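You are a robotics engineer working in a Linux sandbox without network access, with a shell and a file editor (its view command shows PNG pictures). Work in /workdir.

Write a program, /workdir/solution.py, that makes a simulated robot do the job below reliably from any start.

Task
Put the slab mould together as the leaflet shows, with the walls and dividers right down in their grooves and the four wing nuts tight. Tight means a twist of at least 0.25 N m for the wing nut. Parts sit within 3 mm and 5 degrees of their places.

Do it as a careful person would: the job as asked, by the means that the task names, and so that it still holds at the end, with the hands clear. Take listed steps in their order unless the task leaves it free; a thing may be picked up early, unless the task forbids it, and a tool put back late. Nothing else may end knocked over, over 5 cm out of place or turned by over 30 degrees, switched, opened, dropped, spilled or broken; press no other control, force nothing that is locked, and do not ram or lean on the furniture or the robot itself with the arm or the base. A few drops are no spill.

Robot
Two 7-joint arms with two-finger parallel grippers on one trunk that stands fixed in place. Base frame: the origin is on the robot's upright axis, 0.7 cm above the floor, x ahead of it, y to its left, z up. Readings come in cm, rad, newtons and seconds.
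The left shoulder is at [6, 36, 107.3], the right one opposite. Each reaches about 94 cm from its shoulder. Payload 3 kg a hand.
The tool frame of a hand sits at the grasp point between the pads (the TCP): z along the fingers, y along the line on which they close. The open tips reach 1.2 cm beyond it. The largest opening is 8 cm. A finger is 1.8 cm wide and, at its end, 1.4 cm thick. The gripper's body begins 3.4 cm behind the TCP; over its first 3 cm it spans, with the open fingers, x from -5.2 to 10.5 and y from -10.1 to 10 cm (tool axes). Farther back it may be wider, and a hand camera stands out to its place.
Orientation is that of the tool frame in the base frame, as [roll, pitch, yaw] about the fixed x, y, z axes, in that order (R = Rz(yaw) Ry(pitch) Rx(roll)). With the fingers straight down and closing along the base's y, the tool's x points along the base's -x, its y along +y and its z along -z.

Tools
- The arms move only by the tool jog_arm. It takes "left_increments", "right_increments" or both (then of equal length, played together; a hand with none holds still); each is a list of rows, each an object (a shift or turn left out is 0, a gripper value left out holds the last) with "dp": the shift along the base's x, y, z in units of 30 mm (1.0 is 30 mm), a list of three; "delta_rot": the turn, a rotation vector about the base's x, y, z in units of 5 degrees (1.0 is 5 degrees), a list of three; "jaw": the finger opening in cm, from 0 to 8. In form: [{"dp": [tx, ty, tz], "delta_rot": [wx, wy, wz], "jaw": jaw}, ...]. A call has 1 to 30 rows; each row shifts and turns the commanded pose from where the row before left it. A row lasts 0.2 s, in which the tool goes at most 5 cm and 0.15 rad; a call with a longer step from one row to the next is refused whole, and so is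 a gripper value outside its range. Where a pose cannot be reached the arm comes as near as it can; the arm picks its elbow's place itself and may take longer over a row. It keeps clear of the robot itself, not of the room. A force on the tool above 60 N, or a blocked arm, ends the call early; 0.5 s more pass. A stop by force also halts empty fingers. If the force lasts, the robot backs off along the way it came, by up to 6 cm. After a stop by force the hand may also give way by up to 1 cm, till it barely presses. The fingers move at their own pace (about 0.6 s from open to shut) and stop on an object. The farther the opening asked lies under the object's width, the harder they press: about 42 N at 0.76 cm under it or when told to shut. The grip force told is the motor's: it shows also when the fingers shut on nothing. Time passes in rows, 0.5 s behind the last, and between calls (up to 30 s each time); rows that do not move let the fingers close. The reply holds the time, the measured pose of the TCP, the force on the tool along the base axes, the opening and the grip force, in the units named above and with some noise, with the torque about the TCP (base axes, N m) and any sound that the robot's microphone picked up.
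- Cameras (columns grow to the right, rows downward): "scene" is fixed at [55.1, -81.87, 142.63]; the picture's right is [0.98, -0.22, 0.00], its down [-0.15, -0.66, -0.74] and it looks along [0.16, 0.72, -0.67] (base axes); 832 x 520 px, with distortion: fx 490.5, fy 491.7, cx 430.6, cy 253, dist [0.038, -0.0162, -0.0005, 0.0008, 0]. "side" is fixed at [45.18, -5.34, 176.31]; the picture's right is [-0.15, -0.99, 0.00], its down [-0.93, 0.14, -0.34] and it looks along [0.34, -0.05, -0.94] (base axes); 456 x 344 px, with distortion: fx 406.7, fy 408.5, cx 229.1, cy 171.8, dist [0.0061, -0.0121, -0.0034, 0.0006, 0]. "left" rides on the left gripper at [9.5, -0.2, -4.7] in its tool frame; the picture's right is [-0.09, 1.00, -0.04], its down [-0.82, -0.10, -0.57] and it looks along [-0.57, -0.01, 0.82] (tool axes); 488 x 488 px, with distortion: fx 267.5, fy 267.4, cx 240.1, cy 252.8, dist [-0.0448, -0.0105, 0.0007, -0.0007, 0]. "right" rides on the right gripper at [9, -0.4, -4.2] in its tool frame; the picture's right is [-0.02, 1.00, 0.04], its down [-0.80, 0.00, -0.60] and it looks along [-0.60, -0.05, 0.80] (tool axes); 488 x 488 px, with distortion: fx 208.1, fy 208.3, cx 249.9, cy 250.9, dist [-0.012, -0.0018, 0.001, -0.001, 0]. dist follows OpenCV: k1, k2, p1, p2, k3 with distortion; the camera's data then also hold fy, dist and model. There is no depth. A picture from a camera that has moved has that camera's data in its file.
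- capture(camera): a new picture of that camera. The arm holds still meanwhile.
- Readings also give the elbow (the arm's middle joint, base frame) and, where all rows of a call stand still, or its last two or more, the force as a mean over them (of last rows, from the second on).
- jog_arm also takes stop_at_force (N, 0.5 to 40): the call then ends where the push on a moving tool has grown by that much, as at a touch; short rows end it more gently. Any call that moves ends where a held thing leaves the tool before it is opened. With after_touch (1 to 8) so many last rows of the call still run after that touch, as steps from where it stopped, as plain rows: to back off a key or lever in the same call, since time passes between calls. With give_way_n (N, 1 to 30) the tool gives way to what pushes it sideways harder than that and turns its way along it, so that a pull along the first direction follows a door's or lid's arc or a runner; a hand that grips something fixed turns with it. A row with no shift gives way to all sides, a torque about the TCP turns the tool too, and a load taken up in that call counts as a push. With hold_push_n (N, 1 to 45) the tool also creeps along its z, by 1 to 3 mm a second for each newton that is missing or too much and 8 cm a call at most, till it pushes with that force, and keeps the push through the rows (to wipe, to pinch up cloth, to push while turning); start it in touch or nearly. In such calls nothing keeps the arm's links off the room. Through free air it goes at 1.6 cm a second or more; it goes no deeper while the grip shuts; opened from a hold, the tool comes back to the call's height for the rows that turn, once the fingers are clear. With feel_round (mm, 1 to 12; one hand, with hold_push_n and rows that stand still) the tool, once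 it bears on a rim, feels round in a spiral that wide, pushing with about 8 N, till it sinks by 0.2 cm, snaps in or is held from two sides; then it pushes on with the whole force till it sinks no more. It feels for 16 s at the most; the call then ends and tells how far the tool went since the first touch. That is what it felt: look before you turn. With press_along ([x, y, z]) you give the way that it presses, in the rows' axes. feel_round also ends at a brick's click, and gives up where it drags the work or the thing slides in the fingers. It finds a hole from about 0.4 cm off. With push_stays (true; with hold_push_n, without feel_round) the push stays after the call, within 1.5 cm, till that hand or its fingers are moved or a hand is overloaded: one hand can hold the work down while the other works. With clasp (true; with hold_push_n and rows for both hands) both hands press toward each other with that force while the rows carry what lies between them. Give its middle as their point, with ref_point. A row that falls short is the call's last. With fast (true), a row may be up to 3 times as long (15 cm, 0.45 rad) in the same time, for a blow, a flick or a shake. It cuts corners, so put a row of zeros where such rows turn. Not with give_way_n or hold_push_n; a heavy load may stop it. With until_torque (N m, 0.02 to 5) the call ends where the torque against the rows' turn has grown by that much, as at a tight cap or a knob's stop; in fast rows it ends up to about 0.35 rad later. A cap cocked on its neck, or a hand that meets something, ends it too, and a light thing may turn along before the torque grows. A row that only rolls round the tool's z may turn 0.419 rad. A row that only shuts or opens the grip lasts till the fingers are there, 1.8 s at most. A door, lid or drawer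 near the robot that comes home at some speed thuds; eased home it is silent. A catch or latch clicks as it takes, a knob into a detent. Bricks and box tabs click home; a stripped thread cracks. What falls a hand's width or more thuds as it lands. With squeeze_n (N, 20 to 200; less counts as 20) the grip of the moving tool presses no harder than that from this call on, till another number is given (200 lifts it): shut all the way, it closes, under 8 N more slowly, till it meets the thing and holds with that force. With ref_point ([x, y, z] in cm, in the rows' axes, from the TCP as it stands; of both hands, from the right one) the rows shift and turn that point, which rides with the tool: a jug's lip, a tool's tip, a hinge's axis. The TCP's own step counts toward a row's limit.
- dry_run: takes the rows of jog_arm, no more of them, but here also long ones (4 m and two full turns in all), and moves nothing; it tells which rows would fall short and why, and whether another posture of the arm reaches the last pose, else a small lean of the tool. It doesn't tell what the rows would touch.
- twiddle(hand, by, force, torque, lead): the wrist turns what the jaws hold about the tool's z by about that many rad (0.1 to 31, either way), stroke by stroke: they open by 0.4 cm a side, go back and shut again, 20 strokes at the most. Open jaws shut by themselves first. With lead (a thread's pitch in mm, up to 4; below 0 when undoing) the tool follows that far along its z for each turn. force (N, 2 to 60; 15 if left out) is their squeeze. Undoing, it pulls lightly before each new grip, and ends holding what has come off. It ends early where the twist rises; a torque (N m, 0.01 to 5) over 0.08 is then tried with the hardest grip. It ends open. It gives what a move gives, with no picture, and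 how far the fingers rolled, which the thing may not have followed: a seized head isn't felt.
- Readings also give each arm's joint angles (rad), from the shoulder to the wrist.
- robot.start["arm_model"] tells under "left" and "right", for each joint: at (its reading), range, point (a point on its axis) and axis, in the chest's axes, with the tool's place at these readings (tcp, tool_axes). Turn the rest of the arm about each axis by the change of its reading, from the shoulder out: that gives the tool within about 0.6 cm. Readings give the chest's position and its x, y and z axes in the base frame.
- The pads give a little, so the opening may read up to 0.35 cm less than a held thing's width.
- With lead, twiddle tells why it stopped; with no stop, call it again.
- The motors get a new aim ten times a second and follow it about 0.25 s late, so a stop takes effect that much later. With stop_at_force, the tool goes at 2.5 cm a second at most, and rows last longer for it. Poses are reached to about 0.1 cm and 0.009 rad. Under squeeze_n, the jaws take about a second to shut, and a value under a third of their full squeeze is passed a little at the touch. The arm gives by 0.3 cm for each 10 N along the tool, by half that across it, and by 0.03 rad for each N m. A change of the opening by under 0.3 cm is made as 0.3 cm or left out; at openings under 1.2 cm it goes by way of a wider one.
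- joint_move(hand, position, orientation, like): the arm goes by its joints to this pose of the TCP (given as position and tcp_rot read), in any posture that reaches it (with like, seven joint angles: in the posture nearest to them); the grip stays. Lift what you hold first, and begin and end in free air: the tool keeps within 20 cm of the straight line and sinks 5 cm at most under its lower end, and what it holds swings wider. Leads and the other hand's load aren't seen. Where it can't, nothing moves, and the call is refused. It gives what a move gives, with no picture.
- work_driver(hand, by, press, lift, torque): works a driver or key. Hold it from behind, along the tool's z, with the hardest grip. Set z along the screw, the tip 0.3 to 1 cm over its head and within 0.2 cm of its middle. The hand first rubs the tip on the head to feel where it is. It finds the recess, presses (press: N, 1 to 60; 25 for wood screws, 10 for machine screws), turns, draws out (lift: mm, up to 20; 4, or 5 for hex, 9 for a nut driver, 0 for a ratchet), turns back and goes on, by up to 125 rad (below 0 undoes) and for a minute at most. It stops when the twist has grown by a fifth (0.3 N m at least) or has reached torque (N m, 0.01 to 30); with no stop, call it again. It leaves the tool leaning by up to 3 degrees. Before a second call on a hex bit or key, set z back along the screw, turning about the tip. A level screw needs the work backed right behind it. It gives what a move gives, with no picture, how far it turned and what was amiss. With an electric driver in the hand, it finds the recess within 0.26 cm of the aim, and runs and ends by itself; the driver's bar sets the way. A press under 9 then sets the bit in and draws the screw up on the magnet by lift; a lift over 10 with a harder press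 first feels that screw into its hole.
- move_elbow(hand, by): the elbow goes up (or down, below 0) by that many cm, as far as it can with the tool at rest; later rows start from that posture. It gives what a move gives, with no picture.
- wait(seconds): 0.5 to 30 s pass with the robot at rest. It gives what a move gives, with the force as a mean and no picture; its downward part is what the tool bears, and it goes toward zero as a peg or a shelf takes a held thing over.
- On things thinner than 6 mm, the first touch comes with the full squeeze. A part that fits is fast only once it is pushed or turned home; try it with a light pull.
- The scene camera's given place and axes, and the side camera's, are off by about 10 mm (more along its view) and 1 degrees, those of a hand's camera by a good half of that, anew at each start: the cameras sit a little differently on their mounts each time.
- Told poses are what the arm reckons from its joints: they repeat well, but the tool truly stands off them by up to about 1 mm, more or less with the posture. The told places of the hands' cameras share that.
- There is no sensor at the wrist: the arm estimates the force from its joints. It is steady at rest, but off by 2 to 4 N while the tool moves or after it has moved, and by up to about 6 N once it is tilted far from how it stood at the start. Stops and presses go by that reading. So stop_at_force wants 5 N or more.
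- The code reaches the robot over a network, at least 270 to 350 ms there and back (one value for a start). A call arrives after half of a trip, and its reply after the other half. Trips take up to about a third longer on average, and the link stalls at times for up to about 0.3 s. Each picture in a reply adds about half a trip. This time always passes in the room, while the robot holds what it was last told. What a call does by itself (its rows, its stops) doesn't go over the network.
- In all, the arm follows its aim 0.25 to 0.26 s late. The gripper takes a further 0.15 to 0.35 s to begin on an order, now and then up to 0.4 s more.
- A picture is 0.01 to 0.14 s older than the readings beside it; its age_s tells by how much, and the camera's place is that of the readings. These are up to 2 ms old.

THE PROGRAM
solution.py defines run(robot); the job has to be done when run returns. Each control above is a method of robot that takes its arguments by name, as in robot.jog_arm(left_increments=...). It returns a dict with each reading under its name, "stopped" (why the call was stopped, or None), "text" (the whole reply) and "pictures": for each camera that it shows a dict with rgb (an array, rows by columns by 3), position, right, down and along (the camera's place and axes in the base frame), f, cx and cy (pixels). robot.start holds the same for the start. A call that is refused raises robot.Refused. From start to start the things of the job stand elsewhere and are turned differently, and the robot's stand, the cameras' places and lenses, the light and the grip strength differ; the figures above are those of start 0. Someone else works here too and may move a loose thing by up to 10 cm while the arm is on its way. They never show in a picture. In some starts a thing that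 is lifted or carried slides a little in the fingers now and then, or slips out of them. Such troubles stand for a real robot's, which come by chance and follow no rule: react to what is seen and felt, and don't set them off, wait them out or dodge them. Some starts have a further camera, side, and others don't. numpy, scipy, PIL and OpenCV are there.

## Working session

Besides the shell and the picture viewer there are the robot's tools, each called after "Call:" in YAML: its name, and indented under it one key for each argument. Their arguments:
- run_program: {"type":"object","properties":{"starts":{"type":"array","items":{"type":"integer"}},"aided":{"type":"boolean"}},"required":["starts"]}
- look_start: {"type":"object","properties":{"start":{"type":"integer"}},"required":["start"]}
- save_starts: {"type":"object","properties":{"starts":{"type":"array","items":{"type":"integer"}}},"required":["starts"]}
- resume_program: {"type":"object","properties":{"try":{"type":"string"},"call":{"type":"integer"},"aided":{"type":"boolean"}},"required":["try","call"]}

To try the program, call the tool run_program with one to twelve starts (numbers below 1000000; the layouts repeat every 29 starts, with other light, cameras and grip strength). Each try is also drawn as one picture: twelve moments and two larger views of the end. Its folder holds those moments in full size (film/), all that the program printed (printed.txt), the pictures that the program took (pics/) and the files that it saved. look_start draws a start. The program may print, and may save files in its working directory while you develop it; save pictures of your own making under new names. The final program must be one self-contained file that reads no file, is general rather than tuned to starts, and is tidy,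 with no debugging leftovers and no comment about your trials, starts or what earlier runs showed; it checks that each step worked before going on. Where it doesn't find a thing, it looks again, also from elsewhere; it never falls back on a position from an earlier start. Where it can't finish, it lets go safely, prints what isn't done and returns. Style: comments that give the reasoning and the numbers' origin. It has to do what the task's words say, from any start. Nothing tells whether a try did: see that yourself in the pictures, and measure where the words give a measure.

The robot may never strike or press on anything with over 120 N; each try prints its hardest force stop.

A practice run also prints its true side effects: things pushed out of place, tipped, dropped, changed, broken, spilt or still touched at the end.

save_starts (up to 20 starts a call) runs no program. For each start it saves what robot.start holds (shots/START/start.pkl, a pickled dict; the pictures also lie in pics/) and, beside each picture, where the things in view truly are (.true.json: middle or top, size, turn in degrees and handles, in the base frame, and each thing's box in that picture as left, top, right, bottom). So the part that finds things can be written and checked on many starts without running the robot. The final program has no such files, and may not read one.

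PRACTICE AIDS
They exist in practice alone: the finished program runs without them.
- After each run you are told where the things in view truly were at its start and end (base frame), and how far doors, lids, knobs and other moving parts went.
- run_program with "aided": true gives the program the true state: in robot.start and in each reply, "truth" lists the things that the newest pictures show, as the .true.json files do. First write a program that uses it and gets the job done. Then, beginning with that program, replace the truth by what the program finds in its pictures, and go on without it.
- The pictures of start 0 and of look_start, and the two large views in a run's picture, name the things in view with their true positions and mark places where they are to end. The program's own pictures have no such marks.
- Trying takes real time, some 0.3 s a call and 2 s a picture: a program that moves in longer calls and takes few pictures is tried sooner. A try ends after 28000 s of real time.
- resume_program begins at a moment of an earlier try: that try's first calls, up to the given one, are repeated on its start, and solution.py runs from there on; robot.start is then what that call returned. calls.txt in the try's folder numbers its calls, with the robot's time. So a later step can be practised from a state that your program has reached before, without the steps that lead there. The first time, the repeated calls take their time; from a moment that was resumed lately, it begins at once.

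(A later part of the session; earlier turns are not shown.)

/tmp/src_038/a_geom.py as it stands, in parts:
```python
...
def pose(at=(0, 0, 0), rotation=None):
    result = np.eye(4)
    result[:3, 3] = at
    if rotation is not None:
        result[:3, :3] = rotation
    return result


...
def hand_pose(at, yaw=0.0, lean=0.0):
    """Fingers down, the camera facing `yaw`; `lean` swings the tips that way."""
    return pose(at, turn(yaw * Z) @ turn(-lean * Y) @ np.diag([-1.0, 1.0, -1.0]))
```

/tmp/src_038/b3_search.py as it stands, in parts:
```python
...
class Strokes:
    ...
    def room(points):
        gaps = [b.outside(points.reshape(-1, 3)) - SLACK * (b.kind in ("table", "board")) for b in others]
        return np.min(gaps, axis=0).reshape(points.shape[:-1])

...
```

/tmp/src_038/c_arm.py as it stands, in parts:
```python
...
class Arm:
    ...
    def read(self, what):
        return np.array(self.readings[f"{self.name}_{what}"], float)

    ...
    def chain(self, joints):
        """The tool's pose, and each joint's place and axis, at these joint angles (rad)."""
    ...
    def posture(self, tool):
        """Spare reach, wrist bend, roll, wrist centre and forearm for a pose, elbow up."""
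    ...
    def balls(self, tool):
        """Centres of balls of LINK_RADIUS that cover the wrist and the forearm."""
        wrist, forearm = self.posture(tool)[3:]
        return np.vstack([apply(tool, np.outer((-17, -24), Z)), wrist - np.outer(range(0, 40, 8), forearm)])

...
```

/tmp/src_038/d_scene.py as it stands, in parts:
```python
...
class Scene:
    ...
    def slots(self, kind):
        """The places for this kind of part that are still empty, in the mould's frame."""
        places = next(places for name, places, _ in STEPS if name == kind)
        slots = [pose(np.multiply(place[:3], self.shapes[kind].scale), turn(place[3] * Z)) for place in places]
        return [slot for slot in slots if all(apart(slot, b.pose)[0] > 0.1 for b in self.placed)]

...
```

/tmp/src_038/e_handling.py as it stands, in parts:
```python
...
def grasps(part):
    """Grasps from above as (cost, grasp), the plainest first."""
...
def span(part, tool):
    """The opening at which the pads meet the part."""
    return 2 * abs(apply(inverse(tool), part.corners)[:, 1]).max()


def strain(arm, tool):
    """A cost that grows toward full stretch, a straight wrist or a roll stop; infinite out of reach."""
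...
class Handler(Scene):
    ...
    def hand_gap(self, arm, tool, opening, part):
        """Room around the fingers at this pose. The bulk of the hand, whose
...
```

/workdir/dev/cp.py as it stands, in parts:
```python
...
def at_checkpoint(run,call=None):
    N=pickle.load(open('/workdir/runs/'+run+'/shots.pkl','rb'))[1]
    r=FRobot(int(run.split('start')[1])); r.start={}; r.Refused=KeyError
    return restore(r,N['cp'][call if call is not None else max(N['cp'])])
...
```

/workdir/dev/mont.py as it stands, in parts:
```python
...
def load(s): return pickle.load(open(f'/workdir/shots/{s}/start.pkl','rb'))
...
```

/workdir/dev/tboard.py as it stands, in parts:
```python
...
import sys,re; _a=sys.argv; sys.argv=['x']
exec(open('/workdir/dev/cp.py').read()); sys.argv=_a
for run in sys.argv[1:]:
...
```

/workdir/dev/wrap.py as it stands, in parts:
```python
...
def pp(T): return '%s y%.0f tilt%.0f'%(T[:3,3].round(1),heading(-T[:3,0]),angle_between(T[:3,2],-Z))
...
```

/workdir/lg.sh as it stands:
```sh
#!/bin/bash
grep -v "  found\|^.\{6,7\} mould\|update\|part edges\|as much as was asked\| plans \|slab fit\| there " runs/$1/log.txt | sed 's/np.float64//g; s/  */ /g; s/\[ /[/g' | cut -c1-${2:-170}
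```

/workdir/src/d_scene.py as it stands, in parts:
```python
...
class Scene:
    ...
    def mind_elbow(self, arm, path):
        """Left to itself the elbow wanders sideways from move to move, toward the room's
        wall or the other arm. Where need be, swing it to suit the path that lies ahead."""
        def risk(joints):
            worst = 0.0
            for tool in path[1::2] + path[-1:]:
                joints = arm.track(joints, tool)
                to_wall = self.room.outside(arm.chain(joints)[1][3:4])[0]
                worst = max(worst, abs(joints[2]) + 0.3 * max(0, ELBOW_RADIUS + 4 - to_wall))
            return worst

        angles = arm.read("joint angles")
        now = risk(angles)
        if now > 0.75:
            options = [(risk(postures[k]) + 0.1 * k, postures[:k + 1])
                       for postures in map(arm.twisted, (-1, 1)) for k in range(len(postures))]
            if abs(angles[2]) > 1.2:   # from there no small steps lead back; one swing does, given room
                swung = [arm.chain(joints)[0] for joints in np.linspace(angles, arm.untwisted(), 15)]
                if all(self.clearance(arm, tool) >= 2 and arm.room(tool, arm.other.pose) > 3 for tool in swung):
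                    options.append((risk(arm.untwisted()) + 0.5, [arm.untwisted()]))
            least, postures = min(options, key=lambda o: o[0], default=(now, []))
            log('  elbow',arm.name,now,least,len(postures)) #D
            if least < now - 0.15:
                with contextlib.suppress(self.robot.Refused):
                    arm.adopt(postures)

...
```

Call:
run_program:
  starts: [278,280,290,292,294,297,299,310,312,314,316,318]
  aided: false

```text
start 278: the program ran to its end; ended at 2943 s after 1214 calls; force stops 0; side effects: none; picture: runs/038_start278/film.png
truly, at the start (base frame, cm): slab mould base middle [73.4, -4.1, 78.8], turned -3.0 degrees; long mould wall middle [73.3, 35.9, 77.7], turned 172.0 degrees; short mould wall middle [77.5, 25.2, 77.7], turned 172.0 degrees; long white divider middle [77.6, -23.3, 77.4], turned -176.0 degrees; short blue divider middle [75.9, -31.4, 77.4], turned 8.0 degrees; clamp bar middle [74.1, -39.4, 75.7], turned 176.0 degrees; long mould wall middle [72.6, 31.2, 77.7], turned 172.0 degrees; short mould wall middle [76.9, 20.4, 77.7], turned -8.0 degrees; long white divider middle [76.3, -27.4, 77.4], turned -177.0 degrees; short blue divider middle [75.5, -35.4, 77.4], turned 175.0 degrees; clamp bar middle [74.7, -43.4, 75.7], turned 175.0 degrees; wing nut middle [67.7, 26.4, 75.8], turned -96.0 degrees; wing nut middle [64.8, 23.9, 76.0], turned 130.0 degrees; wing nut middle [55.4, 25.4, 75.0], turned 101.0 degrees; wing nut middle [63.6, 15.7, 75.0], turned -175.0 degrees; wall board middle [72.2, 28.3, 75.3], turned -98.0 degrees
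truly, at the end (base frame, cm): slab mould base middle [65.9, -0.1, 78.8], turned -3.0 degrees; long mould wall middle [65.5, -8.0, 78.6], turned -3.0 degrees; short mould wall middle [76.7, -0.6, 78.6], turned 87.0 degrees; long white divider middle [65.8, -2.6, 78.8], turned 177.0 degrees; short blue divider middle [62.5, 0.0, 78.8], turned 87.0 degrees; clamp bar middle [76.7, -0.6, 81.9], turned -93.0 degrees; long mould wall middle [66.4, 7.8, 78.6], turned 177.0 degrees; short mould wall middle [55.2, 0.3, 78.6], turned -93.0 degrees; long white divider middle [66.0, 2.3, 78.8], turned 177.0 degrees; short blue divider middle [69.3, -0.4, 78.8], turned -93.0 degrees; clamp bar middle [55.2, 0.4, 81.9], turned -93.0 degrees; wing nut middle [77.2, 9.2, 83.5], turned 152.0 degrees; wing nut middle [55.7, 10.3, 83.5], turned 115.0 degrees; wing nut middle [76.2, -10.5, 83.5], turned 141.0 degrees; wing nut middle [54.7, -9.4, 83.5], turned -75.0 degrees; wall board middle [73.4, 28.2, 75.3], turned -97.0 degrees
Trying again: the right hand did not arrive: stopped in row 2 (right hand): the held thing left the tool; the commanded pose is now the measured one
Trying again: the right hand did not arrive: stopped in row 4 (right hand): the held thing left the tool; the commanded pose is now the measured one
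Trying again: the left hand did not arrive: stopped in row 22 (left hand): the held thing left the tool; the commanded pose is now the measured one

start 280: the program ran to its end; ended at 2415 s after 1039 calls; force stops 0; side effects: none; picture: runs/038_start280/film.png
truly, at the start (base frame, cm): slab mould base middle [77.7, -8.9, 78.7], turned -86.0 degrees; long mould wall middle [69.4, 29.3, 77.6], turned -173.0 degrees; short mould wall middle [76.2, 21.9, 77.6], turned -173.0 degrees; long white divider middle [70.6, -27.4, 77.3], turned -173.0 degrees; short blue divider middle [73.4, -37.0, 77.3], turned 166.0 degrees; clamp bar middle [72.3, -45.4, 75.6], turned -179.0 degrees; long mould wall middle [70.0, 24.6, 77.6], turned -173.0 degrees; short mould wall middle [76.9, 15.3, 77.6], turned 7.0 degrees; long white divider middle [73.2, -33.0, 77.3], turned -176.0 degrees; short blue divider middle [73.6, -41.0, 77.3], turned -177.0 degrees; clamp bar middle [74.1, -49.0, 75.6], turned -177.0 degrees; wing nut middle [63.3, 18.7, 76.0], turned 163.0 degrees; wing nut middle [66.8, 14.5, 75.7], turned -111.0 degrees; wing nut middle [58.7, 18.8, 76.0], turned 131.0 degrees; wing nut middle [58.7, 13.6, 76.0], turned 21.0 degrees; divider board middle [73.5, -38.6, 75.3], turned -87.0 degrees
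truly, at the end (base frame, cm): slab mould base middle [66.0, -7.1, 78.7], turned -86.0 degrees; long mould wall middle [58.2, -7.6, 78.5], turned -86.0 degrees; short mould wall middle [66.9, -17.8, 78.5], turned 4.0 degrees; long white divider middle [68.6, -6.8, 78.7], turned -86.0 degrees; short blue divider middle [65.8, -3.6, 78.7], turned -176.0 degrees; clamp bar middle [66.8, -17.8, 81.8], turned -176.0 degrees; long mould wall middle [73.9, -6.5, 78.5], turned 94.0 degrees; short mould wall middle [65.3, 3.7, 78.5], turned -176.0 degrees; long white divider middle [63.6, -7.2, 78.7], turned -86.0 degrees; short blue divider middle [66.3, -10.5, 78.7], turned -176.0 degrees; clamp bar middle [65.4, 3.6, 81.8], turned -176.0 degrees; wing nut middle [75.1, 4.3, 83.4], turned -59.0 degrees; wing nut middle [76.6, -17.1, 83.4], turned -68.0 degrees; wing nut middle [57.0, -18.4, 83.4], turned -81.0 degrees; wing nut middle [55.5, 3.0, 83.4], turned -66.0 degrees; wall board middle [70.4, 21.6, 75.3], turned -83.0 degrees
Trying again: the wing nut has moved

start 290: the program ran to its end; ended at 2434 s after 1025 calls; force stops 0; side effects: none; picture: runs/038_start290/film.png
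truly, at the start (base frame, cm): slab mould base middle [79.1, -11.7, 78.0], turned -95.0 degrees; long mould wall middle [77.3, 27.8, 76.9], turned 178.0 degrees; short mould wall middle [82.8, 17.2, 76.9], turned 178.0 degrees; long white divider middle [69.1, -29.8, 76.5], turned 174.0 degrees; short blue divider middle [68.3, -38.0, 76.5], turned 174.0 degrees; clamp bar middle [54.7, -27.5, 74.7], turned -95.0 degrees; long mould wall middle [77.1, 22.9, 76.9], turned 178.0 degrees; short mould wall middle [84.0, 12.2, 76.9], turned -2.0 degrees; long white divider middle [68.9, -32.6, 76.5], turned 173.0 degrees; short blue divider middle [67.9, -42.1, 76.5], turned 174.0 degrees; clamp bar middle [67.9, -49.0, 74.7], turned -180.0 degrees; wing nut middle [72.0, 19.4, 75.1], turned -122.0 degrees; wing nut middle [70.6, 11.0, 75.1], turned 134.0 degrees; wing nut middle [66.3, 19.0, 75.1], turned -111.0 degrees; wing nut middle [62.8, 9.2, 74.1], turned 157.0 degrees; divider board middle [68.2, -39.5, 74.4], turned -96.0 degrees
truly, at the end (base frame, cm): slab mould base middle [62.8, -10.1, 78.0], turned -97.0 degrees; long mould wall middle [70.9, -11.1, 77.7], turned 83.0 degrees; short mould wall middle [64.1, 0.8, 77.7], turned 173.0 degrees; long white divider middle [65.4, -10.5, 78.0], turned -97.0 degrees; short blue divider middle [63.3, -6.7, 78.0], turned 173.0 degrees; clamp bar middle [64.1, 0.9, 81.1], turned -7.0 degrees; long mould wall middle [54.8, -9.1, 77.7], turned -97.0 degrees; short mould wall middle [61.6, -21.1, 77.7], turned -7.0 degrees; long white divider middle [60.3, -9.9, 78.0], turned -97.0 degrees; short blue divider middle [62.4, -13.7, 78.0], turned 173.0 degrees; clamp bar middle [61.6, -21.1, 81.1], turned 173.0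 degrees; wing nut middle [51.5, -19.9, 82.8], turned 5.0 degrees; wing nut middle [54.1, 2.0, 82.8], turned -104.0 degrees; wing nut middle [74.2, -0.3, 82.8], turned 33.0 degrees; wing nut middle [71.6, -22.2, 82.8], turned 34.0 degrees; divider board middle [68.2, -39.2, 74.4], turned -96.0 degrees

start 292: the program ran to its end; ended at 2454 s after 1049 calls; force stops 0; side effects: none; picture: runs/038_start292/film.png
truly, at the start (base frame, cm): slab mould base middle [74.9, -2.9, 79.5], turned -89.0 degrees; long mould wall middle [77.3, 34.9, 78.4], turned -178.0 degrees; short mould wall middle [83.5, 24.9, 78.4], turned -178.0 degrees; long white divider middle [76.6, -24.8, 78.1], turned -176.0 degrees; short blue divider middle [79.0, -30.6, 78.1], turned -5.0 degrees; clamp bar middle [76.1, -40.2, 76.3], turned 172.0 degrees; long mould wall middle [77.5, 30.0, 78.4], turned -178.0 degrees; short mould wall middle [83.7, 20.1, 78.4], turned 2.0 degrees; long white divider middle [77.8, -28.3, 78.1], turned 1.0 degrees; short blue divider middle [76.7, -36.3, 78.1], turned 172.0 degrees; clamp bar middle [76.4, -44.3, 76.3], turned 175.0 degrees; wing nut middle [72.9, 23.1, 76.7], turned 116.0 degrees; wing nut middle [73.6, 14.8, 75.6], turned 106.0 degrees; wing nut middle [65.4, 23.9, 76.7], turned -172.0 degrees; wing nut middle [66.8, 17.9, 76.7], turned -144.0 degrees; divider board middle [77.0, -33.8, 76.0], turned -98.0 degrees
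truly, at the end (base frame, cm): slab mould base middle [67.2, -3.0, 79.5], turned -90.0 degrees; long mould wall middle [75.3, -3.0, 79.3], turned 90.0 degrees; short mould wall middle [67.2, 7.9, 79.3], turned 180.0 degrees; long white divider middle [69.7, -3.1, 79.5], turned -90.0 degrees; short blue divider middle [67.2, 0.4, 79.5], turned 0.0 degrees; clamp bar middle [67.1, 7.9, 82.6], turned 180.0 degrees; long mould wall middle [59.2, -3.0, 79.3], turned -90.0 degrees; short mould wall middle [67.3, -13.9, 79.3], turned 0.0 degrees; long white divider middle [64.7, -3.1, 79.5], turned 90.0 degrees; short blue divider middle [67.2, -6.6, 79.5], turned -180.0 degrees; clamp bar middle [67.3, -13.9, 82.6], turned -180.0 degrees; wing nut middle [57.2, -13.9, 84.3], turned 114.0 degrees; wing nut middle [77.2, -13.9, 84.3], turned 54.0 degrees; wing nut middle [77.2, 8.0, 84.3], turned 156.0 degrees; wing nut middle [57.2, 7.9, 84.3], turned -76.0 degrees; wall board middle [77.7, 27.4, 76.0], turned -88.0 degrees
Trying again: the wing nut has moved

start 294: the program ran to its end; ended at 2599 s after 1073 calls; force stops 1, the hardest at 60 N; side effects: none; picture: runs/038_start294/film.png
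truly, at the start (base frame, cm): slab mould base middle [80.3, 2.0, 79.4], turned 174.0 degrees; long mould wall middle [82.5, 40.3, 78.3], turned 170.0 degrees; short mould wall middle [86.4, 29.5, 78.3], turned 170.0 degrees; long white divider middle [73.1, -18.4, 78.0], turned 180.0 degrees; short blue divider middle [72.5, -27.6, 78.0], turned 179.0 degrees; clamp bar middle [73.4, -33.9, 76.3], turned -180.0 degrees; long mould wall middle [81.7, 35.6, 78.3], turned 170.0 degrees; short mould wall middle [85.6, 24.8, 78.3], turned -10.0 degrees; long white divider middle [71.0, -22.8, 78.0], turned -166.0 degrees; short blue divider middle [74.2, -29.2, 78.0], turned 179.0 degrees; clamp bar middle [73.0, -38.4, 76.3], turned 180.0 degrees; wing nut middle [73.7, 30.8, 76.6], turned 38.0 degrees; wing nut middle [71.2, 27.0, 76.3], turned -44.0 degrees; wing nut middle [65.7, 33.3, 76.0], turned 177.0 degrees; wing nut middle [66.4, 22.6, 75.6], turned -106.0 degrees; divider board middle [73.1, -27.9, 75.9], turned -90.0 degrees
truly, at the end (base frame, cm): slab mould base middle [66.4, -2.5, 79.4], turned -174.0 degrees; long mould wall middle [67.3, -10.3, 79.2], turned 6.0 degrees; short mould wall middle [77.2, -1.3, 79.2], turned 96.0 degrees; long white divider middle [66.8, -4.9, 79.4], turned -174.0 degrees; short blue divider middle [63.2, -2.8, 79.4], turned -84.0 degrees; clamp bar middle [77.1, -1.3, 82.4], turned -83.0 degrees; long mould wall middle [65.6, 5.3, 79.2], turned -174.0 degrees; short mould wall middle [55.8, -3.6, 79.2], turned -84.0 degrees; long white divider middle [66.3, 0.0, 79.4], turned -174.0 degrees; short blue divider middle [69.9, -2.1, 79.4], turned -84.0 degrees; clamp bar middle [55.8, -3.7, 82.4], turned -84.0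 degrees; wing nut middle [76.0, 8.4, 84.1], turned 1.0 degrees; wing nut middle [54.7, 6.1, 84.1], turned -29.0 degrees; wing nut middle [78.2, -11.1, 84.1], turned -11.0 degrees; wing nut middle [56.9, -13.4, 84.1], turned 15.0 degrees; divider board middle [73.1, -27.9, 75.9], turned -90.0 degrees
Trying again: the fingers missed the wing nut

start 297: the program ran to its end; ended at 2436 s after 991 calls; force stops 0; side effects: none; picture: runs/038_start297/film.png
truly, at the start (base frame, cm): slab mould base middle [80.9, -4.6, 79.0], turned 83.0 degrees; long mould wall middle [77.2, 32.0, 77.8], turned 173.0 degrees; short mould wall middle [82.0, 20.5, 77.8], turned 173.0 degrees; long white divider middle [71.7, -25.3, 77.5], turned 164.0 degrees; short blue divider middle [68.6, -33.1, 77.5], turned 164.0 degrees; clamp bar middle [67.5, -44.1, 75.6], turned 157.0 degrees; long mould wall middle [76.6, 26.9, 77.8], turned 173.0 degrees; short mould wall middle [81.4, 15.4, 77.8], turned -7.0 degrees; long white divider middle [70.3, -30.7, 77.5], turned 164.0 degrees; short blue divider middle [68.8, -37.4, 77.5], turned 158.0 degrees; clamp bar middle [61.1, -46.5, 75.6], turned 149.0 degrees; wing nut middle [70.3, 20.5, 76.0], turned -70.0 degrees; wing nut middle [67.2, 17.6, 76.0], turned -18.0 degrees; wing nut middle [61.1, 20.7, 75.7], turned -34.0 degrees; wing nut middle [61.9, 13.9, 74.9], turned -141.0 degrees; divider board middle [68.7, -36.4, 75.2], turned -106.0 degrees
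truly, at the end (base frame, cm): slab mould base middle [64.3, -3.4, 79.0], turned 83.0 degrees; long mould wall middle [72.8, -4.4, 78.7], turned 83.0 degrees; short mould wall middle [65.6, 8.1, 78.7], turned 173.0 degrees; long white divider middle [61.7, -3.2, 79.0], turned -97.0 degrees; short blue divider middle [63.9, -7.1, 79.0], turned 174.0 degrees; clamp bar middle [63.0, -14.9, 82.3], turned 173.0 degrees; long mould wall middle [55.8, -2.5, 78.7], turned -97.0 degrees; short mould wall middle [63.0, -15.0, 78.7], turned -7.0 degrees; long white divider middle [67.0, -3.7, 79.0], turned -97.0 degrees; short blue divider middle [64.8, 0.3, 79.0], turned 174.0 degrees; clamp bar middle [65.6, 8.2, 82.3], turned 173.0 degrees; wing nut middle [52.4, -13.7, 84.2], turned 4.0 degrees; wing nut middle [76.2, 6.9, 84.2], turned 23.0 degrees; wing nut middle [55.1, 9.4, 84.2], turned 20.0 degrees; wing nut middle [65.7, 8.2, 84.1], turned 175.0 degrees; divider board middle [68.7, -36.5, 75.2], turned -106.0 degrees
Trying again: found no way to move the wing nut
Trying again: found no way to move the wing nut
Trying again: found no way to move the wing nut
Trying again: found no way to move the wing nut
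Trying again: found no way to move the wing nut
Trying again: found no way to move the wing nut
Trying again: found no way to move the wing nut
Trying again: found no way to move the wing nut
Trying again: found no way to move the wing nut
Not done: wing nut, 1 of 4 not in place
Not done: wing nut, 3 not known to be tight

start 299: the program ran to its end; ended at 2744 s after 1124 calls; force stops 0; side effects: none; picture: runs/038_start299/film.png
truly, at the start (base frame, cm): slab mould base middle [77.8, 0.1, 79.5], turned -90.0 degrees; long mould wall middle [79.2, 39.7, 78.4], turned 179.0 degrees; short mould wall middle [86.2, 27.6, 78.4], turned -179.0 degrees; long white divider middle [70.6, -18.3, 78.1], turned 164.0 degrees; short blue divider middle [72.4, -27.2, 78.1], turned 174.0 degrees; clamp bar middle [72.8, -34.9, 76.4], turned 169.0 degrees; long mould wall middle [79.1, 34.9, 78.4], turned 179.0 degrees; short mould wall middle [84.6, 24.8, 78.4], turned -1.0 degrees; long white divider middle [72.9, -23.2, 78.1], turned 174.0 degrees; short blue divider middle [70.7, -29.2, 78.1], turned 176.0 degrees; clamp bar middle [71.1, -39.1, 76.4], turned 174.0 degrees; wing nut middle [71.3, 28.9, 76.7], turned -141.0 degrees; wing nut middle [71.7, 20.9, 75.7], turned -84.0 degrees; wing nut middle [62.5, 33.2, 75.7], turned -5.0 degrees; wing nut middle [61.5, 23.3, 75.7], turned 157.0 degrees; divider board middle [72.3, -28.7, 76.0], turned -96.0 degrees
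truly, at the end (base frame, cm): slab mould base middle [68.6, 0.1, 79.5], turned -89.0 degrees; long mould wall middle [76.5, 0.1, 79.3], turned 91.0 degrees; short mould wall middle [68.6, 10.8, 79.3], turned -180.0 degrees; long white divider middle [66.2, 0.0, 79.5], turned -89.0 degrees; short blue divider middle [68.6, 3.5, 79.5], turned -179.0 degrees; clamp bar middle [68.7, -10.7, 82.5], turned -180.0 degrees; long mould wall middle [60.8, 0.0, 79.3], turned -90.0 degrees; short mould wall middle [68.8, -10.7, 79.3], turned 1.0 degrees; long white divider middle [71.1, 0.1, 79.5], turned -89.0 degrees; short blue divider middle [68.7, -3.3, 79.5], turned -179.0 degrees; clamp bar middle [68.6, 10.8, 82.5], turned -179.0 degrees; wing nut middle [58.9, -10.7, 84.2], turned 18.0 degrees; wing nut middle [78.3, 10.9, 84.2], turned 88.0 degrees; wing nut middle [58.7, 10.7, 84.2], turned 63.0 degrees; wing nut middle [78.5, -10.5, 84.2], turned -152.0 degrees; divider board middle [72.3, -28.7, 76.0], turned -96.0 degrees

start 310: the program ran to its end; ended at 2447 s after 1036 calls; force stops 0; side effects: none; picture: runs/038_start310/film.png
truly, at the start (base frame, cm): slab mould base middle [82.0, 2.3, 79.0], turned -85.0 degrees; long mould wall middle [76.4, 40.0, 77.9], turned -178.0 degrees; short mould wall middle [82.6, 30.1, 77.9], turned -178.0 degrees; long white divider middle [80.3, -18.3, 77.6], turned -175.0 degrees; short blue divider middle [81.0, -26.4, 77.6], turned -175.0 degrees; clamp bar middle [81.6, -34.3, 75.8], turned -175.0 degrees; long mould wall middle [75.8, 37.2, 77.9], turned -179.0 degrees; short mould wall middle [82.8, 25.2, 77.9], turned 2.0 degrees; long white divider middle [82.0, -22.9, 77.6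], turned -170.0 degrees; short blue divider middle [80.4, -28.5, 77.6], turned -176.0 degrees; clamp bar middle [73.9, -38.9, 75.8], turned 0.0 degrees; wing nut middle [71.8, 29.0, 76.2], turned 97.0 degrees; wing nut middle [70.1, 24.5, 76.2], turned -170.0 degrees; wing nut middle [66.3, 30.1, 75.9], turned -100.0 degrees; wing nut middle [61.4, 21.6, 75.2], turned 61.0 degrees; wall board middle [76.7, 32.2, 75.5], turned -88.0 degrees
truly, at the end (base frame, cm): slab mould base middle [68.3, 0.3, 79.0], turned -90.0 degrees; long mould wall middle [76.4, 0.3, 78.8], turned 90.0 degrees; short mould wall middle [68.3, 11.2, 78.8], turned 180.0 degrees; long white divider middle [65.8, 0.3, 79.0], turned -90.0 degrees; short blue divider middle [68.4, 3.8, 79.0], turned 180.0 degrees; clamp bar middle [68.4, -10.6, 82.1], turned 180.0 degrees; long mould wall middle [60.3, 0.3, 78.8], turned -90.0 degrees; short mould wall middle [68.3, -10.6, 78.8], turned 0.0 degrees; long white divider middle [70.9, 0.3, 79.0], turned -90.0 degrees; short blue divider middle [68.3, -3.3, 79.0], turned 180.0 degrees; clamp bar middle [68.3, 11.2, 82.1], turned 180.0 degrees; wing nut middle [58.3, -10.6, 83.8], turned 50.0 degrees; wing nut middle [78.3, 11.2, 83.8], turned 61.0 degrees; wing nut middle [58.3, 11.2, 83.8], turned -63.0 degrees; wing nut middle [78.3, -10.6, 83.8], turned 46.0 degrees; wall board middle [79.4, 33.5, 75.5], turned -85.0 degrees

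start 312: the program ran to its end; ended at 1713 s after 740 calls; force stops 0; side effects: none; picture: runs/038_start312/film.png
truly, at the start (base frame, cm): slab mould base middle [78.1, -5.1, 77.6], turned -108.0 degrees; long mould wall middle [80.5, 32.0, 76.5], turned 170.0 degrees; short mould wall middle [84.3, 21.3, 76.5], turned 170.0 degrees; long white divider middle [71.2, -25.7, 76.1], turned 176.0 degrees; short blue divider middle [71.1, -32.3, 76.1], turned 174.0 degrees; clamp bar middle [70.1, -41.3, 74.4], turned 176.0 degrees; long mould wall middle [79.6, 27.4, 76.5], turned 170.0 degrees; short mould wall middle [83.4, 16.6, 76.5], turned -10.0 degrees; long white divider middle [69.9, -29.3, 76.1], turned 166.0 degrees; short blue divider middle [70.4, -37.6, 76.1], turned 176.0 degrees; clamp bar middle [69.8, -45.5, 74.4], turned 176.0 degrees; wing nut middle [72.3, 24.4, 74.8], turned 94.0 degrees; wing nut middle [70.6, 19.5, 74.8], turned 179.0 degrees; wing nut middle [65.8, 23.7, 74.8], turned 141.0 degrees; wing nut middle [64.5, 21.0, 74.8], turned -58.0 degrees; divider board middle [70.5, -35.1, 74.1], turned -94.0 degrees
truly, at the end (base frame, cm): slab mould base middle [64.9, 1.1, 77.6], turned -108.0 degrees; long mould wall middle [72.3, -1.2, 77.3], turned 72.0 degrees; short mould wall middle [61.7, -9.0, 77.3], turned -17.0 degrees; long white divider middle [67.3, 0.4, 77.6], turned -108.0 degrees; short blue divider middle [65.9, 4.4, 77.6], turned 162.0 degrees; clamp bar middle [61.7, -9.0, 80.6], turned 162.0 degrees; long mould wall middle [57.5, 3.4, 77.3], turned -108.0 degrees; short mould wall middle [68.2, 11.2, 77.3], turned 162.0 degrees; long white divider middle [62.6, 1.9, 77.6], turned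 -108.0 degrees; short blue divider middle [63.9, -2.1, 77.6], turned 163.0 degrees; clamp bar middle [68.1, 11.2, 80.6], turned -18.0 degrees; wing nut middle [52.5, -6.1, 82.3], turned -174.0 degrees; wing nut middle [58.8, 14.1, 82.3], turned 24.0 degrees; wing nut middle [71.0, -11.9, 82.3], turned 160.0 degrees; wing nut middle [77.3, 8.3, 82.3], turned 40.0 degrees; divider board middle [70.7, -34.9, 74.1], turned -95.0 degrees
Trying again: the clamp bar has moved
Trying again: the right hand did not arrive: None
Trying again: the right hand did not arrive: None
Trying again: the right hand did not arrive: None
Trying again: the right hand did not arrive: None
Trying again: the right hand did not arrive: None
Trying again: the right hand did not arrive: None
Trying again: the right hand did not arrive: None
Trying again: the right hand did not arrive: None
Not done: wing nut, 4 not known to be tight

start 314: the program ran to its end; ended at 2188 s after 969 calls; force stops 0; side effects: none; picture: runs/038_start314/film.png
truly, at the start (base frame, cm): slab mould base middle [79.3, 6.2, 78.7], turned -97.0 degrees; long mould wall middle [72.7, 43.2, 77.6], turned 180.0 degrees; short mould wall middle [78.8, 32.5, 77.6], turned 180.0 degrees; long white divider middle [81.4, -15.5, 77.2], turned -25.0 degrees; short blue divider middle [78.8, -23.9, 77.2], turned -13.0 degrees; clamp bar middle [77.8, -32.4, 75.4], turned 161.0 degrees; long mould wall middle [72.7, 38.1, 77.6], turned 180.0 degrees; short mould wall middle [78.8, 27.5, 77.6], turned 0.0 degrees; long white divider middle [79.7, -19.7, 77.2], turned 167.0 degrees; short blue divider middle [77.8, -28.0, 77.2], turned 167.0 degrees; clamp bar middle [75.9, -36.3, 75.4], turned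 163.0 degrees; wing nut middle [67.9, 33.4, 75.8], turned -154.0 degrees; wing nut middle [66.5, 25.6, 75.8], turned -40.0 degrees; wing nut middle [61.3, 33.3, 75.8], turned 74.0 degrees; wing nut middle [58.1, 27.6, 75.8], turned -72.0 degrees; divider board middle [78.4, -25.4, 75.0], turned -103.0 degrees
truly, at the end (base frame, cm): slab mould base middle [66.5, 6.2, 78.7], turned -92.0 degrees; long mould wall middle [74.9, 5.8, 78.5], turned 88.0 degrees; short mould wall middle [67.0, 17.6, 78.5], turned 177.0 degrees; long white divider middle [63.9, 6.2, 78.7], turned -92.0 degrees; short blue divider middle [66.4, 2.5, 78.7], turned -2.0 degrees; clamp bar middle [67.0, 17.5, 82.0], turned -2.0 degrees; long mould wall middle [58.2, 6.6, 78.5], turned -92.0 degrees; short mould wall middle [66.1, -5.3, 78.5], turned -3.0 degrees; long white divider middle [69.2, 6.0, 78.7], turned -92.0 degrees; short blue divider middle [66.6, 9.7, 78.7], turned 178.0 degrees; clamp bar middle [66.1, -5.2, 82.0], turned 178.0 degrees; wing nut middle [55.6, -4.8, 83.7], turned -49.0 degrees; wing nut middle [76.5, -5.6, 83.7], turned -89.0 degrees; wing nut middle [77.4, 17.1, 83.7], turned -9.0 degrees; wing nut middle [56.6, 18.0, 83.7], turned 117.0 degrees; wall board middle [72.7, 35.1, 75.0], turned -90.0 degrees
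Trying again: the wing nut has moved
Trying again: the fingers missed the wing nut

start 316: the program ran to its end; ended at 2405 s after 1031 calls; force stops 0; side effects: none; picture: runs/038_start316/film.png
truly, at the start (base frame, cm): slab mould base middle [77.6, 7.2, 79.2], turned -85.0 degrees; long mould wall middle [72.3, 43.9, 78.1], turned -173.0 degrees; short mould wall middle [79.6, 34.0, 78.1], turned -173.0 degrees; long white divider middle [76.4, -13.6, 77.7], turned -178.0 degrees; short blue divider middle [76.6, -22.1, 77.7], turned -17.0 degrees; clamp bar middle [78.5, -29.0, 75.9], turned -179.0 degrees; long mould wall middle [72.9, 38.9, 78.1], turned -173.0 degrees; short mould wall middle [80.3, 29.0, 78.1], turned 7.0 degrees; long white divider middle [76.5, -17.8, 77.7], turned -178.0 degrees; short blue divider middle [76.7, -26.4, 77.7], turned -178.0 degrees; clamp bar middle [77.0, -35.0, 75.9], turned -178.0 degrees; wing nut middle [68.8, 31.8, 76.3], turned 82.0 degrees; wing nut middle [68.5, 26.4, 76.3], turned 13.0 degrees; wing nut middle [60.3, 29.9, 76.0], turned 94.0 degrees; wing nut middle [59.3, 25.4, 76.0], turned -85.0 degrees; divider board middle [76.6, -23.8, 75.5], turned -88.0 degrees
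truly, at the end (base frame, cm): slab mould base middle [63.8, 6.8, 79.2], turned -86.0 degrees; long mould wall middle [72.2, 7.4, 79.0], turned 94.0 degrees; short mould wall middle [63.0, 18.2, 79.0], turned -176.0 degrees; long white divider middle [61.2, 6.6, 79.2], turned -86.0 degrees; short blue divider middle [63.5, 10.5, 79.2], turned 4.0 degrees; clamp bar middle [62.9, 18.2, 82.5], turned -176.0 degrees; long mould wall middle [55.4, 6.2, 79.0], turned -86.0 degrees; short mould wall middle [64.7, -4.7, 79.0], turned 4.0 degrees; long white divider middle [66.4, 7.0, 79.2], turned -86.0 degrees; short blue divider middle [64.1, 3.1, 79.2], turned -176.0 degrees; clamp bar middle [64.6, -4.7, 82.5], turned -176.0 degrees; wing nut middle [54.1, -5.4, 84.2], turned 110.0 degrees; wing nut middle [52.4, 17.4, 84.2], turned -52.0 degrees; wing nut middle [73.4, 19.0, 84.2], turned -30.0 degrees; wing nut middle [75.1, -3.9, 84.2], turned 136.0 degrees; wall board middle [73.3, 35.8, 75.5], turned -83.0 degrees

start 318: the program ran to its end; ended at 2541 s after 1066 calls; force stops 0; side effects: none; picture: runs/038_start318/film.png
truly, at the start (base frame, cm): slab mould base middle [79.7, 7.3, 79.0], turned -90.0 degrees; long mould wall middle [77.6, 43.0, 77.9], turned 174.0 degrees; short mould wall middle [82.3, 32.4, 77.9], turned 174.0 degrees; long white divider middle [79.6, -20.1, 77.5], turned -178.0 degrees; short blue divider middle [79.8, -24.4, 77.5], turned 177.0 degrees; clamp bar middle [80.5, -33.9, 75.8], turned -180.0 degrees; long mould wall middle [77.1, 38.3, 77.9], turned 174.0 degrees; short mould wall middle [81.8, 27.7, 77.9], turned -6.0 degrees; long white divider middle [80.9, -22.1, 77.5], turned -179.0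 degrees; short blue divider middle [81.1, -30.1, 77.5], turned -178.0 degrees; clamp bar middle [81.2, -38.2, 75.8], turned -179.0 degrees; wing nut middle [71.0, 34.9, 76.2], turned 47.0 degrees; wing nut middle [70.0, 31.0, 76.2], turned -45.0 degrees; wing nut middle [66.1, 35.1, 76.2], turned -143.0 degrees; wing nut middle [62.0, 25.8, 75.1], turned 171.0 degrees; wall board middle [76.8, 35.4, 75.5], turned -96.0 degrees
truly, at the end (base frame, cm): slab mould base middle [67.8, 1.0, 79.0], turned -91.0 degrees; long mould wall middle [75.8, 0.8, 78.7], turned 89.0 degrees; short mould wall middle [68.1, 11.8, 78.7], turned 179.0 degrees; long white divider middle [70.3, 0.9, 79.0], turned -91.0 degrees; short blue divider middle [67.9, 4.4, 79.0], turned 178.0 degrees; clamp bar middle [67.6, -9.8, 82.0], turned 178.0 degrees; long mould wall middle [59.9, 1.2, 78.7], turned -91.0 degrees; short mould wall middle [67.6, -9.8, 78.7], turned -1.0 degrees; long white divider middle [65.3, 1.0, 79.0], turned -91.0 degrees; short blue divider middle [67.7, -2.5, 79.0], turned 179.0 degrees; clamp bar middle [68.1, 11.8, 82.0], turned 178.0 degrees; wing nut middle [58.3, 12.0, 83.7], turned 113.0 degrees; wing nut middle [57.7, -9.5, 83.7], turned -129.0 degrees; wing nut middle [78.0, 11.5, 83.7], turned 45.0 degrees; wing nut middle [77.4, -10.0, 83.7], turned 34.0 degrees; wall board middle [76.9, 35.4, 75.5], turned -96.0 degrees
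```

```bash
cd /workdir; ./lg.sh 038_start297 200 | awk '/TROUBLE/{n++} n<2' | tail -22; echo ------; ./lg.sh 038_start312 220 | awk '/TROUBLE the right/{n++} n<2' | tail -9; echo -----; ./lg.sh 038_start294 220 | grep -B7 -A8 "60 N\|force on\|above" | head -40
```

```text
2029.0 TROUBLE found no way to move the wing nut
2029.0 CHECKPOINT 842 ('wing nut',) cpu 192
2046.7 free spots 829 60 [(array([70.91, 23.5 , 74.98]), 180), (array([66.41, 25. , 74.98]), 0)]
2061.4 nut fit 0.95 (array([-0.03, 0. , 0.05]), array([0., 0., 1.]))
2061.4 aside wing nut to [70.91 23.5 76.06] [0. 0. 1.] [70.9 23.5 76.4] y-90 tilt0
2061.4 pick left wing nut [65.8 8.1 84.4] y-7 tilt0 off [0. 0. 0.31] open 1.79 cost 10.00
2072.3 left 0.05 grip 1.44 span 1.55 dz 0.03 [0.1 -0.8 4.5]
2081.6 set down [70.9 23.5 76.3] y-90 tilt0 left -0.06 [-0.6 -0.1 2.8]
2085.9 CHECKPOINT 864 ('wing nut',) cpu 194
2101.0 board [0.01 0.01] 0.10 [0.53, 0.48, 0.43] [76.74 24.83]
2101.0 nut fit 0.75 (array([0.04, 0.1 , 0.05]), array([0., 0., 1.]))
2101.0 pick left wing nut [71. 23.6 76.4] y-91 tilt0 off [0. 0. 0.31] open 2.95 cost 21.71
2112.1 left -0.05 grip 1.38 span 1.55 dz 0.01 [0.1 -0.8 4. ]
2121.9 set down [65.8 8.1 84.5] y-7 tilt0 left -0.01 [-0.6 -1.9 2.4]
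2125.9 CHECKPOINT 882 ('wing nut',) cpu 196
2142.8 elbow right 0.78 0.25 2
2150.6 nut fit 0.90 (array([0.38, -0.16, -0.7 ]), array([-0., 0., 1.]))
2150.6 CHECKPOINT 891 ('wing nut',) cpu 198
2170.8 free spots 818 60 [(array([70.91, 23.5 , 74.98]), 180), (array([66.41, 25. , 74.98]), 0)]
2185.4 nut fit 0.96 (array([0.16, 0.22, -2. ]), array([0., 0., 1.]))
2185.4 shove wing nut 309 []
2185.4 shove wing nut 95 []
------
1664.7 stroke 1081 of 180 [0.05 0.01 0.04] 1.25 1.22 [1.1 -0.5 -1.3] [-0.25 0. 0.03]
1674.0 stroke 1261 of 179 [0.06 0.02 0.03] 1.22 1.22 [-2.3 -2.2 -1.7] [0.09 -0.2 -0.04]
1677.2 CHECKPOINT 729 ('tighten',) cpu 163
1677.2 pin [-11. 10.] right [11. -5.] [72.8 9.8 82.5] y-62 tilt0 -7.76 19.97
1686.9 STOP right None [1. 1.9 -0.5] ['right hand out of reach, approached as far as the arm can: row 11 (row 11: the arm would meet the other arm; short by 1.2 cm and 0.017 rad)']
1686.9 TROUBLE the right hand did not arrive: None
1686.9 CHECKPOINT 731 ('tighten',) cpu 164
1686.9 pin [-11. 10.] right [11. -5.] [72.8 9.8 82.5] y-62 tilt0 -7.76 19.97
1689.1 STOP right None [1. 1.8 -0.7] ['right hand out of reach, approached as far as the arm can: row 3 (row 3: the arm would meet the other arm; short by 1.9 cm and 0.017 rad)']
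-----
1422.7 stroke 1259 of 179 [-0.16 0.02 -0.05] 1.23 1.23 [-5.6 0.4 1.9] [0.05 -0.06 0. ]
1426.5 CHECKPOINT 587 ('wing nut',) cpu 150
1440.4 free spots 974 60 [(array([68.64, 29.99, 75.78]), 330), (array([70.14, 32.99, 75.78]), 90)]
1457.6 board [-0. -0.] 0.10 [0.65, 0.6, 0.55] [81.21 32.69]
1457.6 nut fit 0.72 (array([-0.04, -0.01, 0.08]), array([-0.15, 0.89, -0.42]))
1457.6 aside wing nut to [70.14 32.99 77. ] [-0.1 0.61 0.79] [70.1 33.8 77.5] y96 tilt51
1457.6 pick left wing nut [65.7 33.6 76.9] y-97 tilt26 off [-0.15 0.89 -0.12] open 3.73 cost 27.08
1469.9 STOP left stopped in row 1 (left hand): the force on the tool passed its limit at 60 N (the readings are from after the stop); the commanded [-1.8 0.5 1.7] 
1469.9 left 0.20 grip 0.00 span 3.49 dz 0.14 [-1.8 0.5 1.7]
1471.4 TROUBLE the fingers missed the wing nut
1471.4 CHECKPOINT 606 ('wing nut',) cpu 157
1485.7 free spots 980 60 [(array([70.14, 32.99, 75.78]), 90), (array([70.14, 34.49, 75.78]), 270)]
1485.7 CHECKPOINT 613 ('wing nut',) cpu 158
1498.0 free spots 973 60 [(array([76.14, 28.49, 75.78]), 180), (array([79.14, 37.49, 75.78]), 0)]
1512.3 board [0.03 0.01] 0.10 [0.69, 0.64, 0.59] [81.21 32.66]
1512.3 nut fit 0.75 (array([-0.89, 0.21, -0.02]), array([-0.24, 0.97, 0. ]))
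```

```bash
cd /workdir && ./lg.sh 038_start297 200 | awk '/TROUBLE/{n++} n<1' | grep -v stroke | tail -14; cat > /tmp/a.py <<'EOF'
exec(open('/workdir/dev/cp.py').read())
J=at_checkpoint('038_start297',882)
L,R=J.arms
nut=J.loose[-1]; print(nut.pose, J.mould.centre, J.shapes['base'].scale)
for a in J.arms:
    print(a.name,[ (round(strain(a,hand_pose((J.mould.pose@s)[:3,3]+1.6*Z)),1),(J.mould.pose@s)[:3,3],a.posture(hand_pose((J.mould.pose@s)[:3,3]+1.6*Z))[0]) for s in J.slots('wing nut')])
    for c,g in grasps(nut)[:4]:
        tool=nut.pose@g; print('  ',c,pp(tool),strain(a,tool),J.hand_gap(a,tool,span(nut,tool)+.6,nut))
N=pickle.load(open('/workdir/runs/038_start312/shots.pkl','rb'))[1]
for c in N['calls']:
    if 729<c[0]<733: print(c[0],c[2],pp(c[6]),c[7],c[8])
J=at_checkpoint('038_start312',731); L,R=J.arms
print(R.room(R.pose,L.pose)); print(R.balls(R.pose)); print(L.balls(L.pose)); print(R.chain(R.read('joint angles'))[1]); print(L.chain(L.read('joint angles'))[1])
N=pickle.load(open('/workdir/runs/038_start294/shots.pkl','rb'))[1]
for c in N['calls']:
    if 1462<c[1]<1472: print(c[0],c[2],c[3],c[4],str(c[5])[:60],pp(c[6]),c[6][2,3],c[9],c[10])
EOF
python3 /tmp/a.py; sed -n '/^def fit_nut/,/^def find_nut/p' src/b3_search.py
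```

```text
1926.7 CHECKPOINT 804 ('wing nut',) cpu 181
1944.7 board [-0.03 -0.05] 0.10 [0.61, 0.56, 0.5] [76.73 24.84]
1944.7 nut fit 0.77 (array([-0.17, -0.52, 0.02]), array([-0., 0., 1.]))
1944.7 pick left wing nut [74.9 31.5 76.4] y-24 tilt0 off [0. 0. 0.31] open 2.95 cost 21.71
1955.4 left -0.04 grip 1.44 span 1.55 dz -0.01 [-0.6 -1.1 1.9]
1965.3 set down [65.7 8.1 84.4] y-7 tilt0 left -0.08 [-0.3 0.2 2.9]
1969.7 CHECKPOINT 821 ('wing nut',) cpu 183
1992.5 nut fit 0.88 (array([0.14, 0. , -0.28]), array([0., 0., 1.]))
1992.5 CHECKPOINT 828 ('wing nut',) cpu 185
1992.5 elbow right 0.79 0.42 1
2014.4 free spots 820 60 [(array([70.91, 23.5 , 74.98]), 180), (array([66.41, 25. , 74.98]), 0)]
2029.0 nut fit 0.94 (array([-0.06, 0.01, 0.12]), array([-0., 0., 1.]))
2029.0 shove wing nut 0 []
2029.0 shove wing nut 0 []
[[-0.993 -0.118 -0.    65.73 ]
 [ 0.118 -0.993  0.     8.139]
 [-0.     0.     1.    84.189]
 [ 0.     0.     0.     1.   ]] [64.343 -3.464 76.592] 1.0335396316083296
left [(inf, array([ 73.524, -16.236,  84.189]), np.float64(-4.632890053129444))]
   0.0 [65.7  8.1 84.5] y173 tilt0 0.33569770836482604 0.19999967877689961
   0.0 [65.7  8.1 84.5] y-97 tilt0 0.0 0.19999967877689961
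   0.0 [65.7  8.1 84.5] y-7 tilt0 0.0 0.19999967877689961
   0.0 [65.7  8.1 84.5] y83 tilt0 1.0643022916351743 0.19999967877689961
right [(0.0, array([ 73.524, -16.236,  84.189]), np.float64(10.378926397405046))]
   0.0 [65.7  8.1 84.5] y173 tilt0 0.0 0.19999967877689961
   0.0 [65.7  8.1 84.5] y-97 tilt0 inf 0.19999967877689961
   0.0 [65.7  8.1 84.5] y-7 tilt0 0.0 0.19999967877689961
   0.0 [65.7  8.1 84.5] y83 tilt0 0.0 0.19999967877689961
730 left [72.8  9.8 87.4] y-62 tilt0 [ 0.351  0.742  0.03   1.485 -0.024  0.913 -0.703] [ 31.7   26.39 125.01]
731 right [61.7 -9.  96.9] y-19 tilt0 [ 0.288  0.323  0.175  1.913 -0.075  0.911  0.829] [ 22.58 -29.6  134.7 ]
732 right [61.8 -9.1 96.9] y-19 tilt0 [ 0.288  0.325  0.175  1.911 -0.073  0.913  0.829] [ 22.58 -29.6  134.7 ]
2.833638259461567
[[ 61.708  -8.971 113.93 ]
 [ 61.703  -8.943 120.93 ]
 [ 53.795 -12.814 117.64 ]
 [ 47.313 -15.96  121.115]
 [ 40.83  -19.106 124.591]
 [ 34.348 -22.252 128.066]
 [ 27.865 -25.398 131.541]]
[[ 72.74    9.833 104.44 ]
 [ 72.736   9.847 111.44 ]
 [ 64.543  13.045 108.129]
 [ 57.819  15.681 111.571]
 [ 51.095  18.316 115.013]
 [ 44.371  20.951 118.455]
 [ 37.648  23.586 121.897]]
[[  6.    -36.01  107.29 ]
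 [  6.    -36.01  107.29 ]
 [ 15.613 -33.159 137.253]
 [ 22.597 -29.593 134.675]
 [ 53.978 -13.23  117.654]
 [ 53.978 -13.23  117.654]
 [ 61.725  -9.038 106.966]]
[[  6.     35.99  107.29 ]
 [  6.     35.99  107.29 ]
 [ 26.064  28.685 130.585]
 [ 31.694  26.378 125.011]
 [ 64.618  13.195 108.13 ]
 [ 64.618  13.195 108.13 ]
 [ 72.782   9.863  97.448]]
600 left 8 {} None [65.7 33.6 79.6] y-97 tilt26 79.57 3.7 [-2.4 -0.3  1.3]
602 left 7 {'stop_at_force': 6.0} stopped in row 7 (left hand): the force on the tool changed  [65.6 33.6 77.1] y-97 tilt26 77.08 3.7 [-2.1  0.5  2.9]
603 left 8 {'stop_at_force': 5.0} stopped in row 3 (left hand): the force on the tool changed  [65.6 33.6 77.1] y-97 tilt26 77.08 3.7 [-2.2  0.4  2.5]
604 left 1 {} None [65.7 33.6 77.1] y-97 tilt26 77.08 3.7 [-2.   0.5  2.4]
605 left 1 {} stopped in row 1 (left hand): the force on the tool passed i [65.7 33.6 77.1] y-97 tilt26 77.08 0.0 [-1.8  0.5  1.7]
606 left 1 {} None [65.7 33.6 77.1] y-97 tilt26 77.1 3.7 [-0.8 -0.4  1.3]
def fit_nut(thing, spot, views, others):
    """The nut near a spot, and how well it fits. Glints make edges on brass unreliable, so
    the pose is the one that stays within the brass of all views and fills it all round."""
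    around = spot + np.array(box(2.0, 2.0, (0, 0.8)))
    compass = np.array(rod(0, 0, 2, (0,)))[:, :2]
    outlines, screens = [], [b for b in others if b.kind != "board"]
    for view in views:
        if unit(view.pose[:3, 3] - spot)[2] > 0.4 and view.sees(around, screens).all():
            brass, middle = view.likeness("brass") > 0.5, view.project(spot)
            per_cm = np.linalg.norm(view.project(spot + view.pose[:3, 0]) - middle)
            depth = ndimage.distance_transform_edt(brass) - ndimage.distance_transform_edt(~brass) + 0.5 - brass
            labels, pixels = ndimage.label(brass)[0][brass], np.argwhere(brass)[:, ::-1]
            distances = np.linalg.norm(pixels - middle, axis=1) / per_cm
            blob = np.isin(labels, labels[distances < 1.2])
            # A patch that runs into other brass or wood tells nothing of the nut's extent.
            extent = (pixels[blob] @ compass.T).max(0) if blob.any() and distances[blob].max() < 3 else -np.inf
            outlines.append((per_cm, view, np.float32(ndimage.gaussian_filter(depth, 0.7) / per_cm), extent))
    if len(outlines) < 2:
        return thing, -1.0
    outlines = sorted(outlines, key=lambda o: -o[0])[:6]

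    def rotations(states):
        """A state is x, y, z, yaw, the tip about the wings' line and the roll about the bore."""
        return Rotation.from_euler("ZXZ", states[:, 3:], degrees=True).as_matrix()

    def merits(states):
        points = np.einsum("sij,pj->spi", rotations(states), thing.shape.corners) + states[:, None, :3]
        misfit = 0
        for per_cm, view, depth, extent in outlines:
            pixels = view.project(points)
            for weight, lack in ((1, 0.15 - sample(depth, pixels)), (0.5, (extent - (pixels @ compass.T).max(1)) / per_cm)):
                misfit += weight * np.log1p((lack.clip(0) / 0.2) ** 2).mean(1)
        return 1 - misfit / len(outlines)

    random, results = np.random.default_rng(0), []
    for tip, roll in ((0, 0), (90, 12), (TOPPLED, 4)):
        states = np.array([(*spot, yaw, tip, 0) for yaw in range(0, 360, 10)])
        for width in (1, 0.6, 0.4, 0.25, 0.15, 0.1, 0.05):
            jumps = random.normal(size=(600, 6)) * (0.3, 0.3, 0.4, 15, 0, roll) * width
            states = np.vstack([states, states[random.integers(len(states), size=600)] + jumps])
            states = states[np.argsort(-merits(states))[:15]]
        results.append((merits(states[:1])[0], pose(states[0, :3], rotations(states[:1])[0])))
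    merit, place = max(results, key=lambda r: r[0])
    return thing.at(place), merit
```

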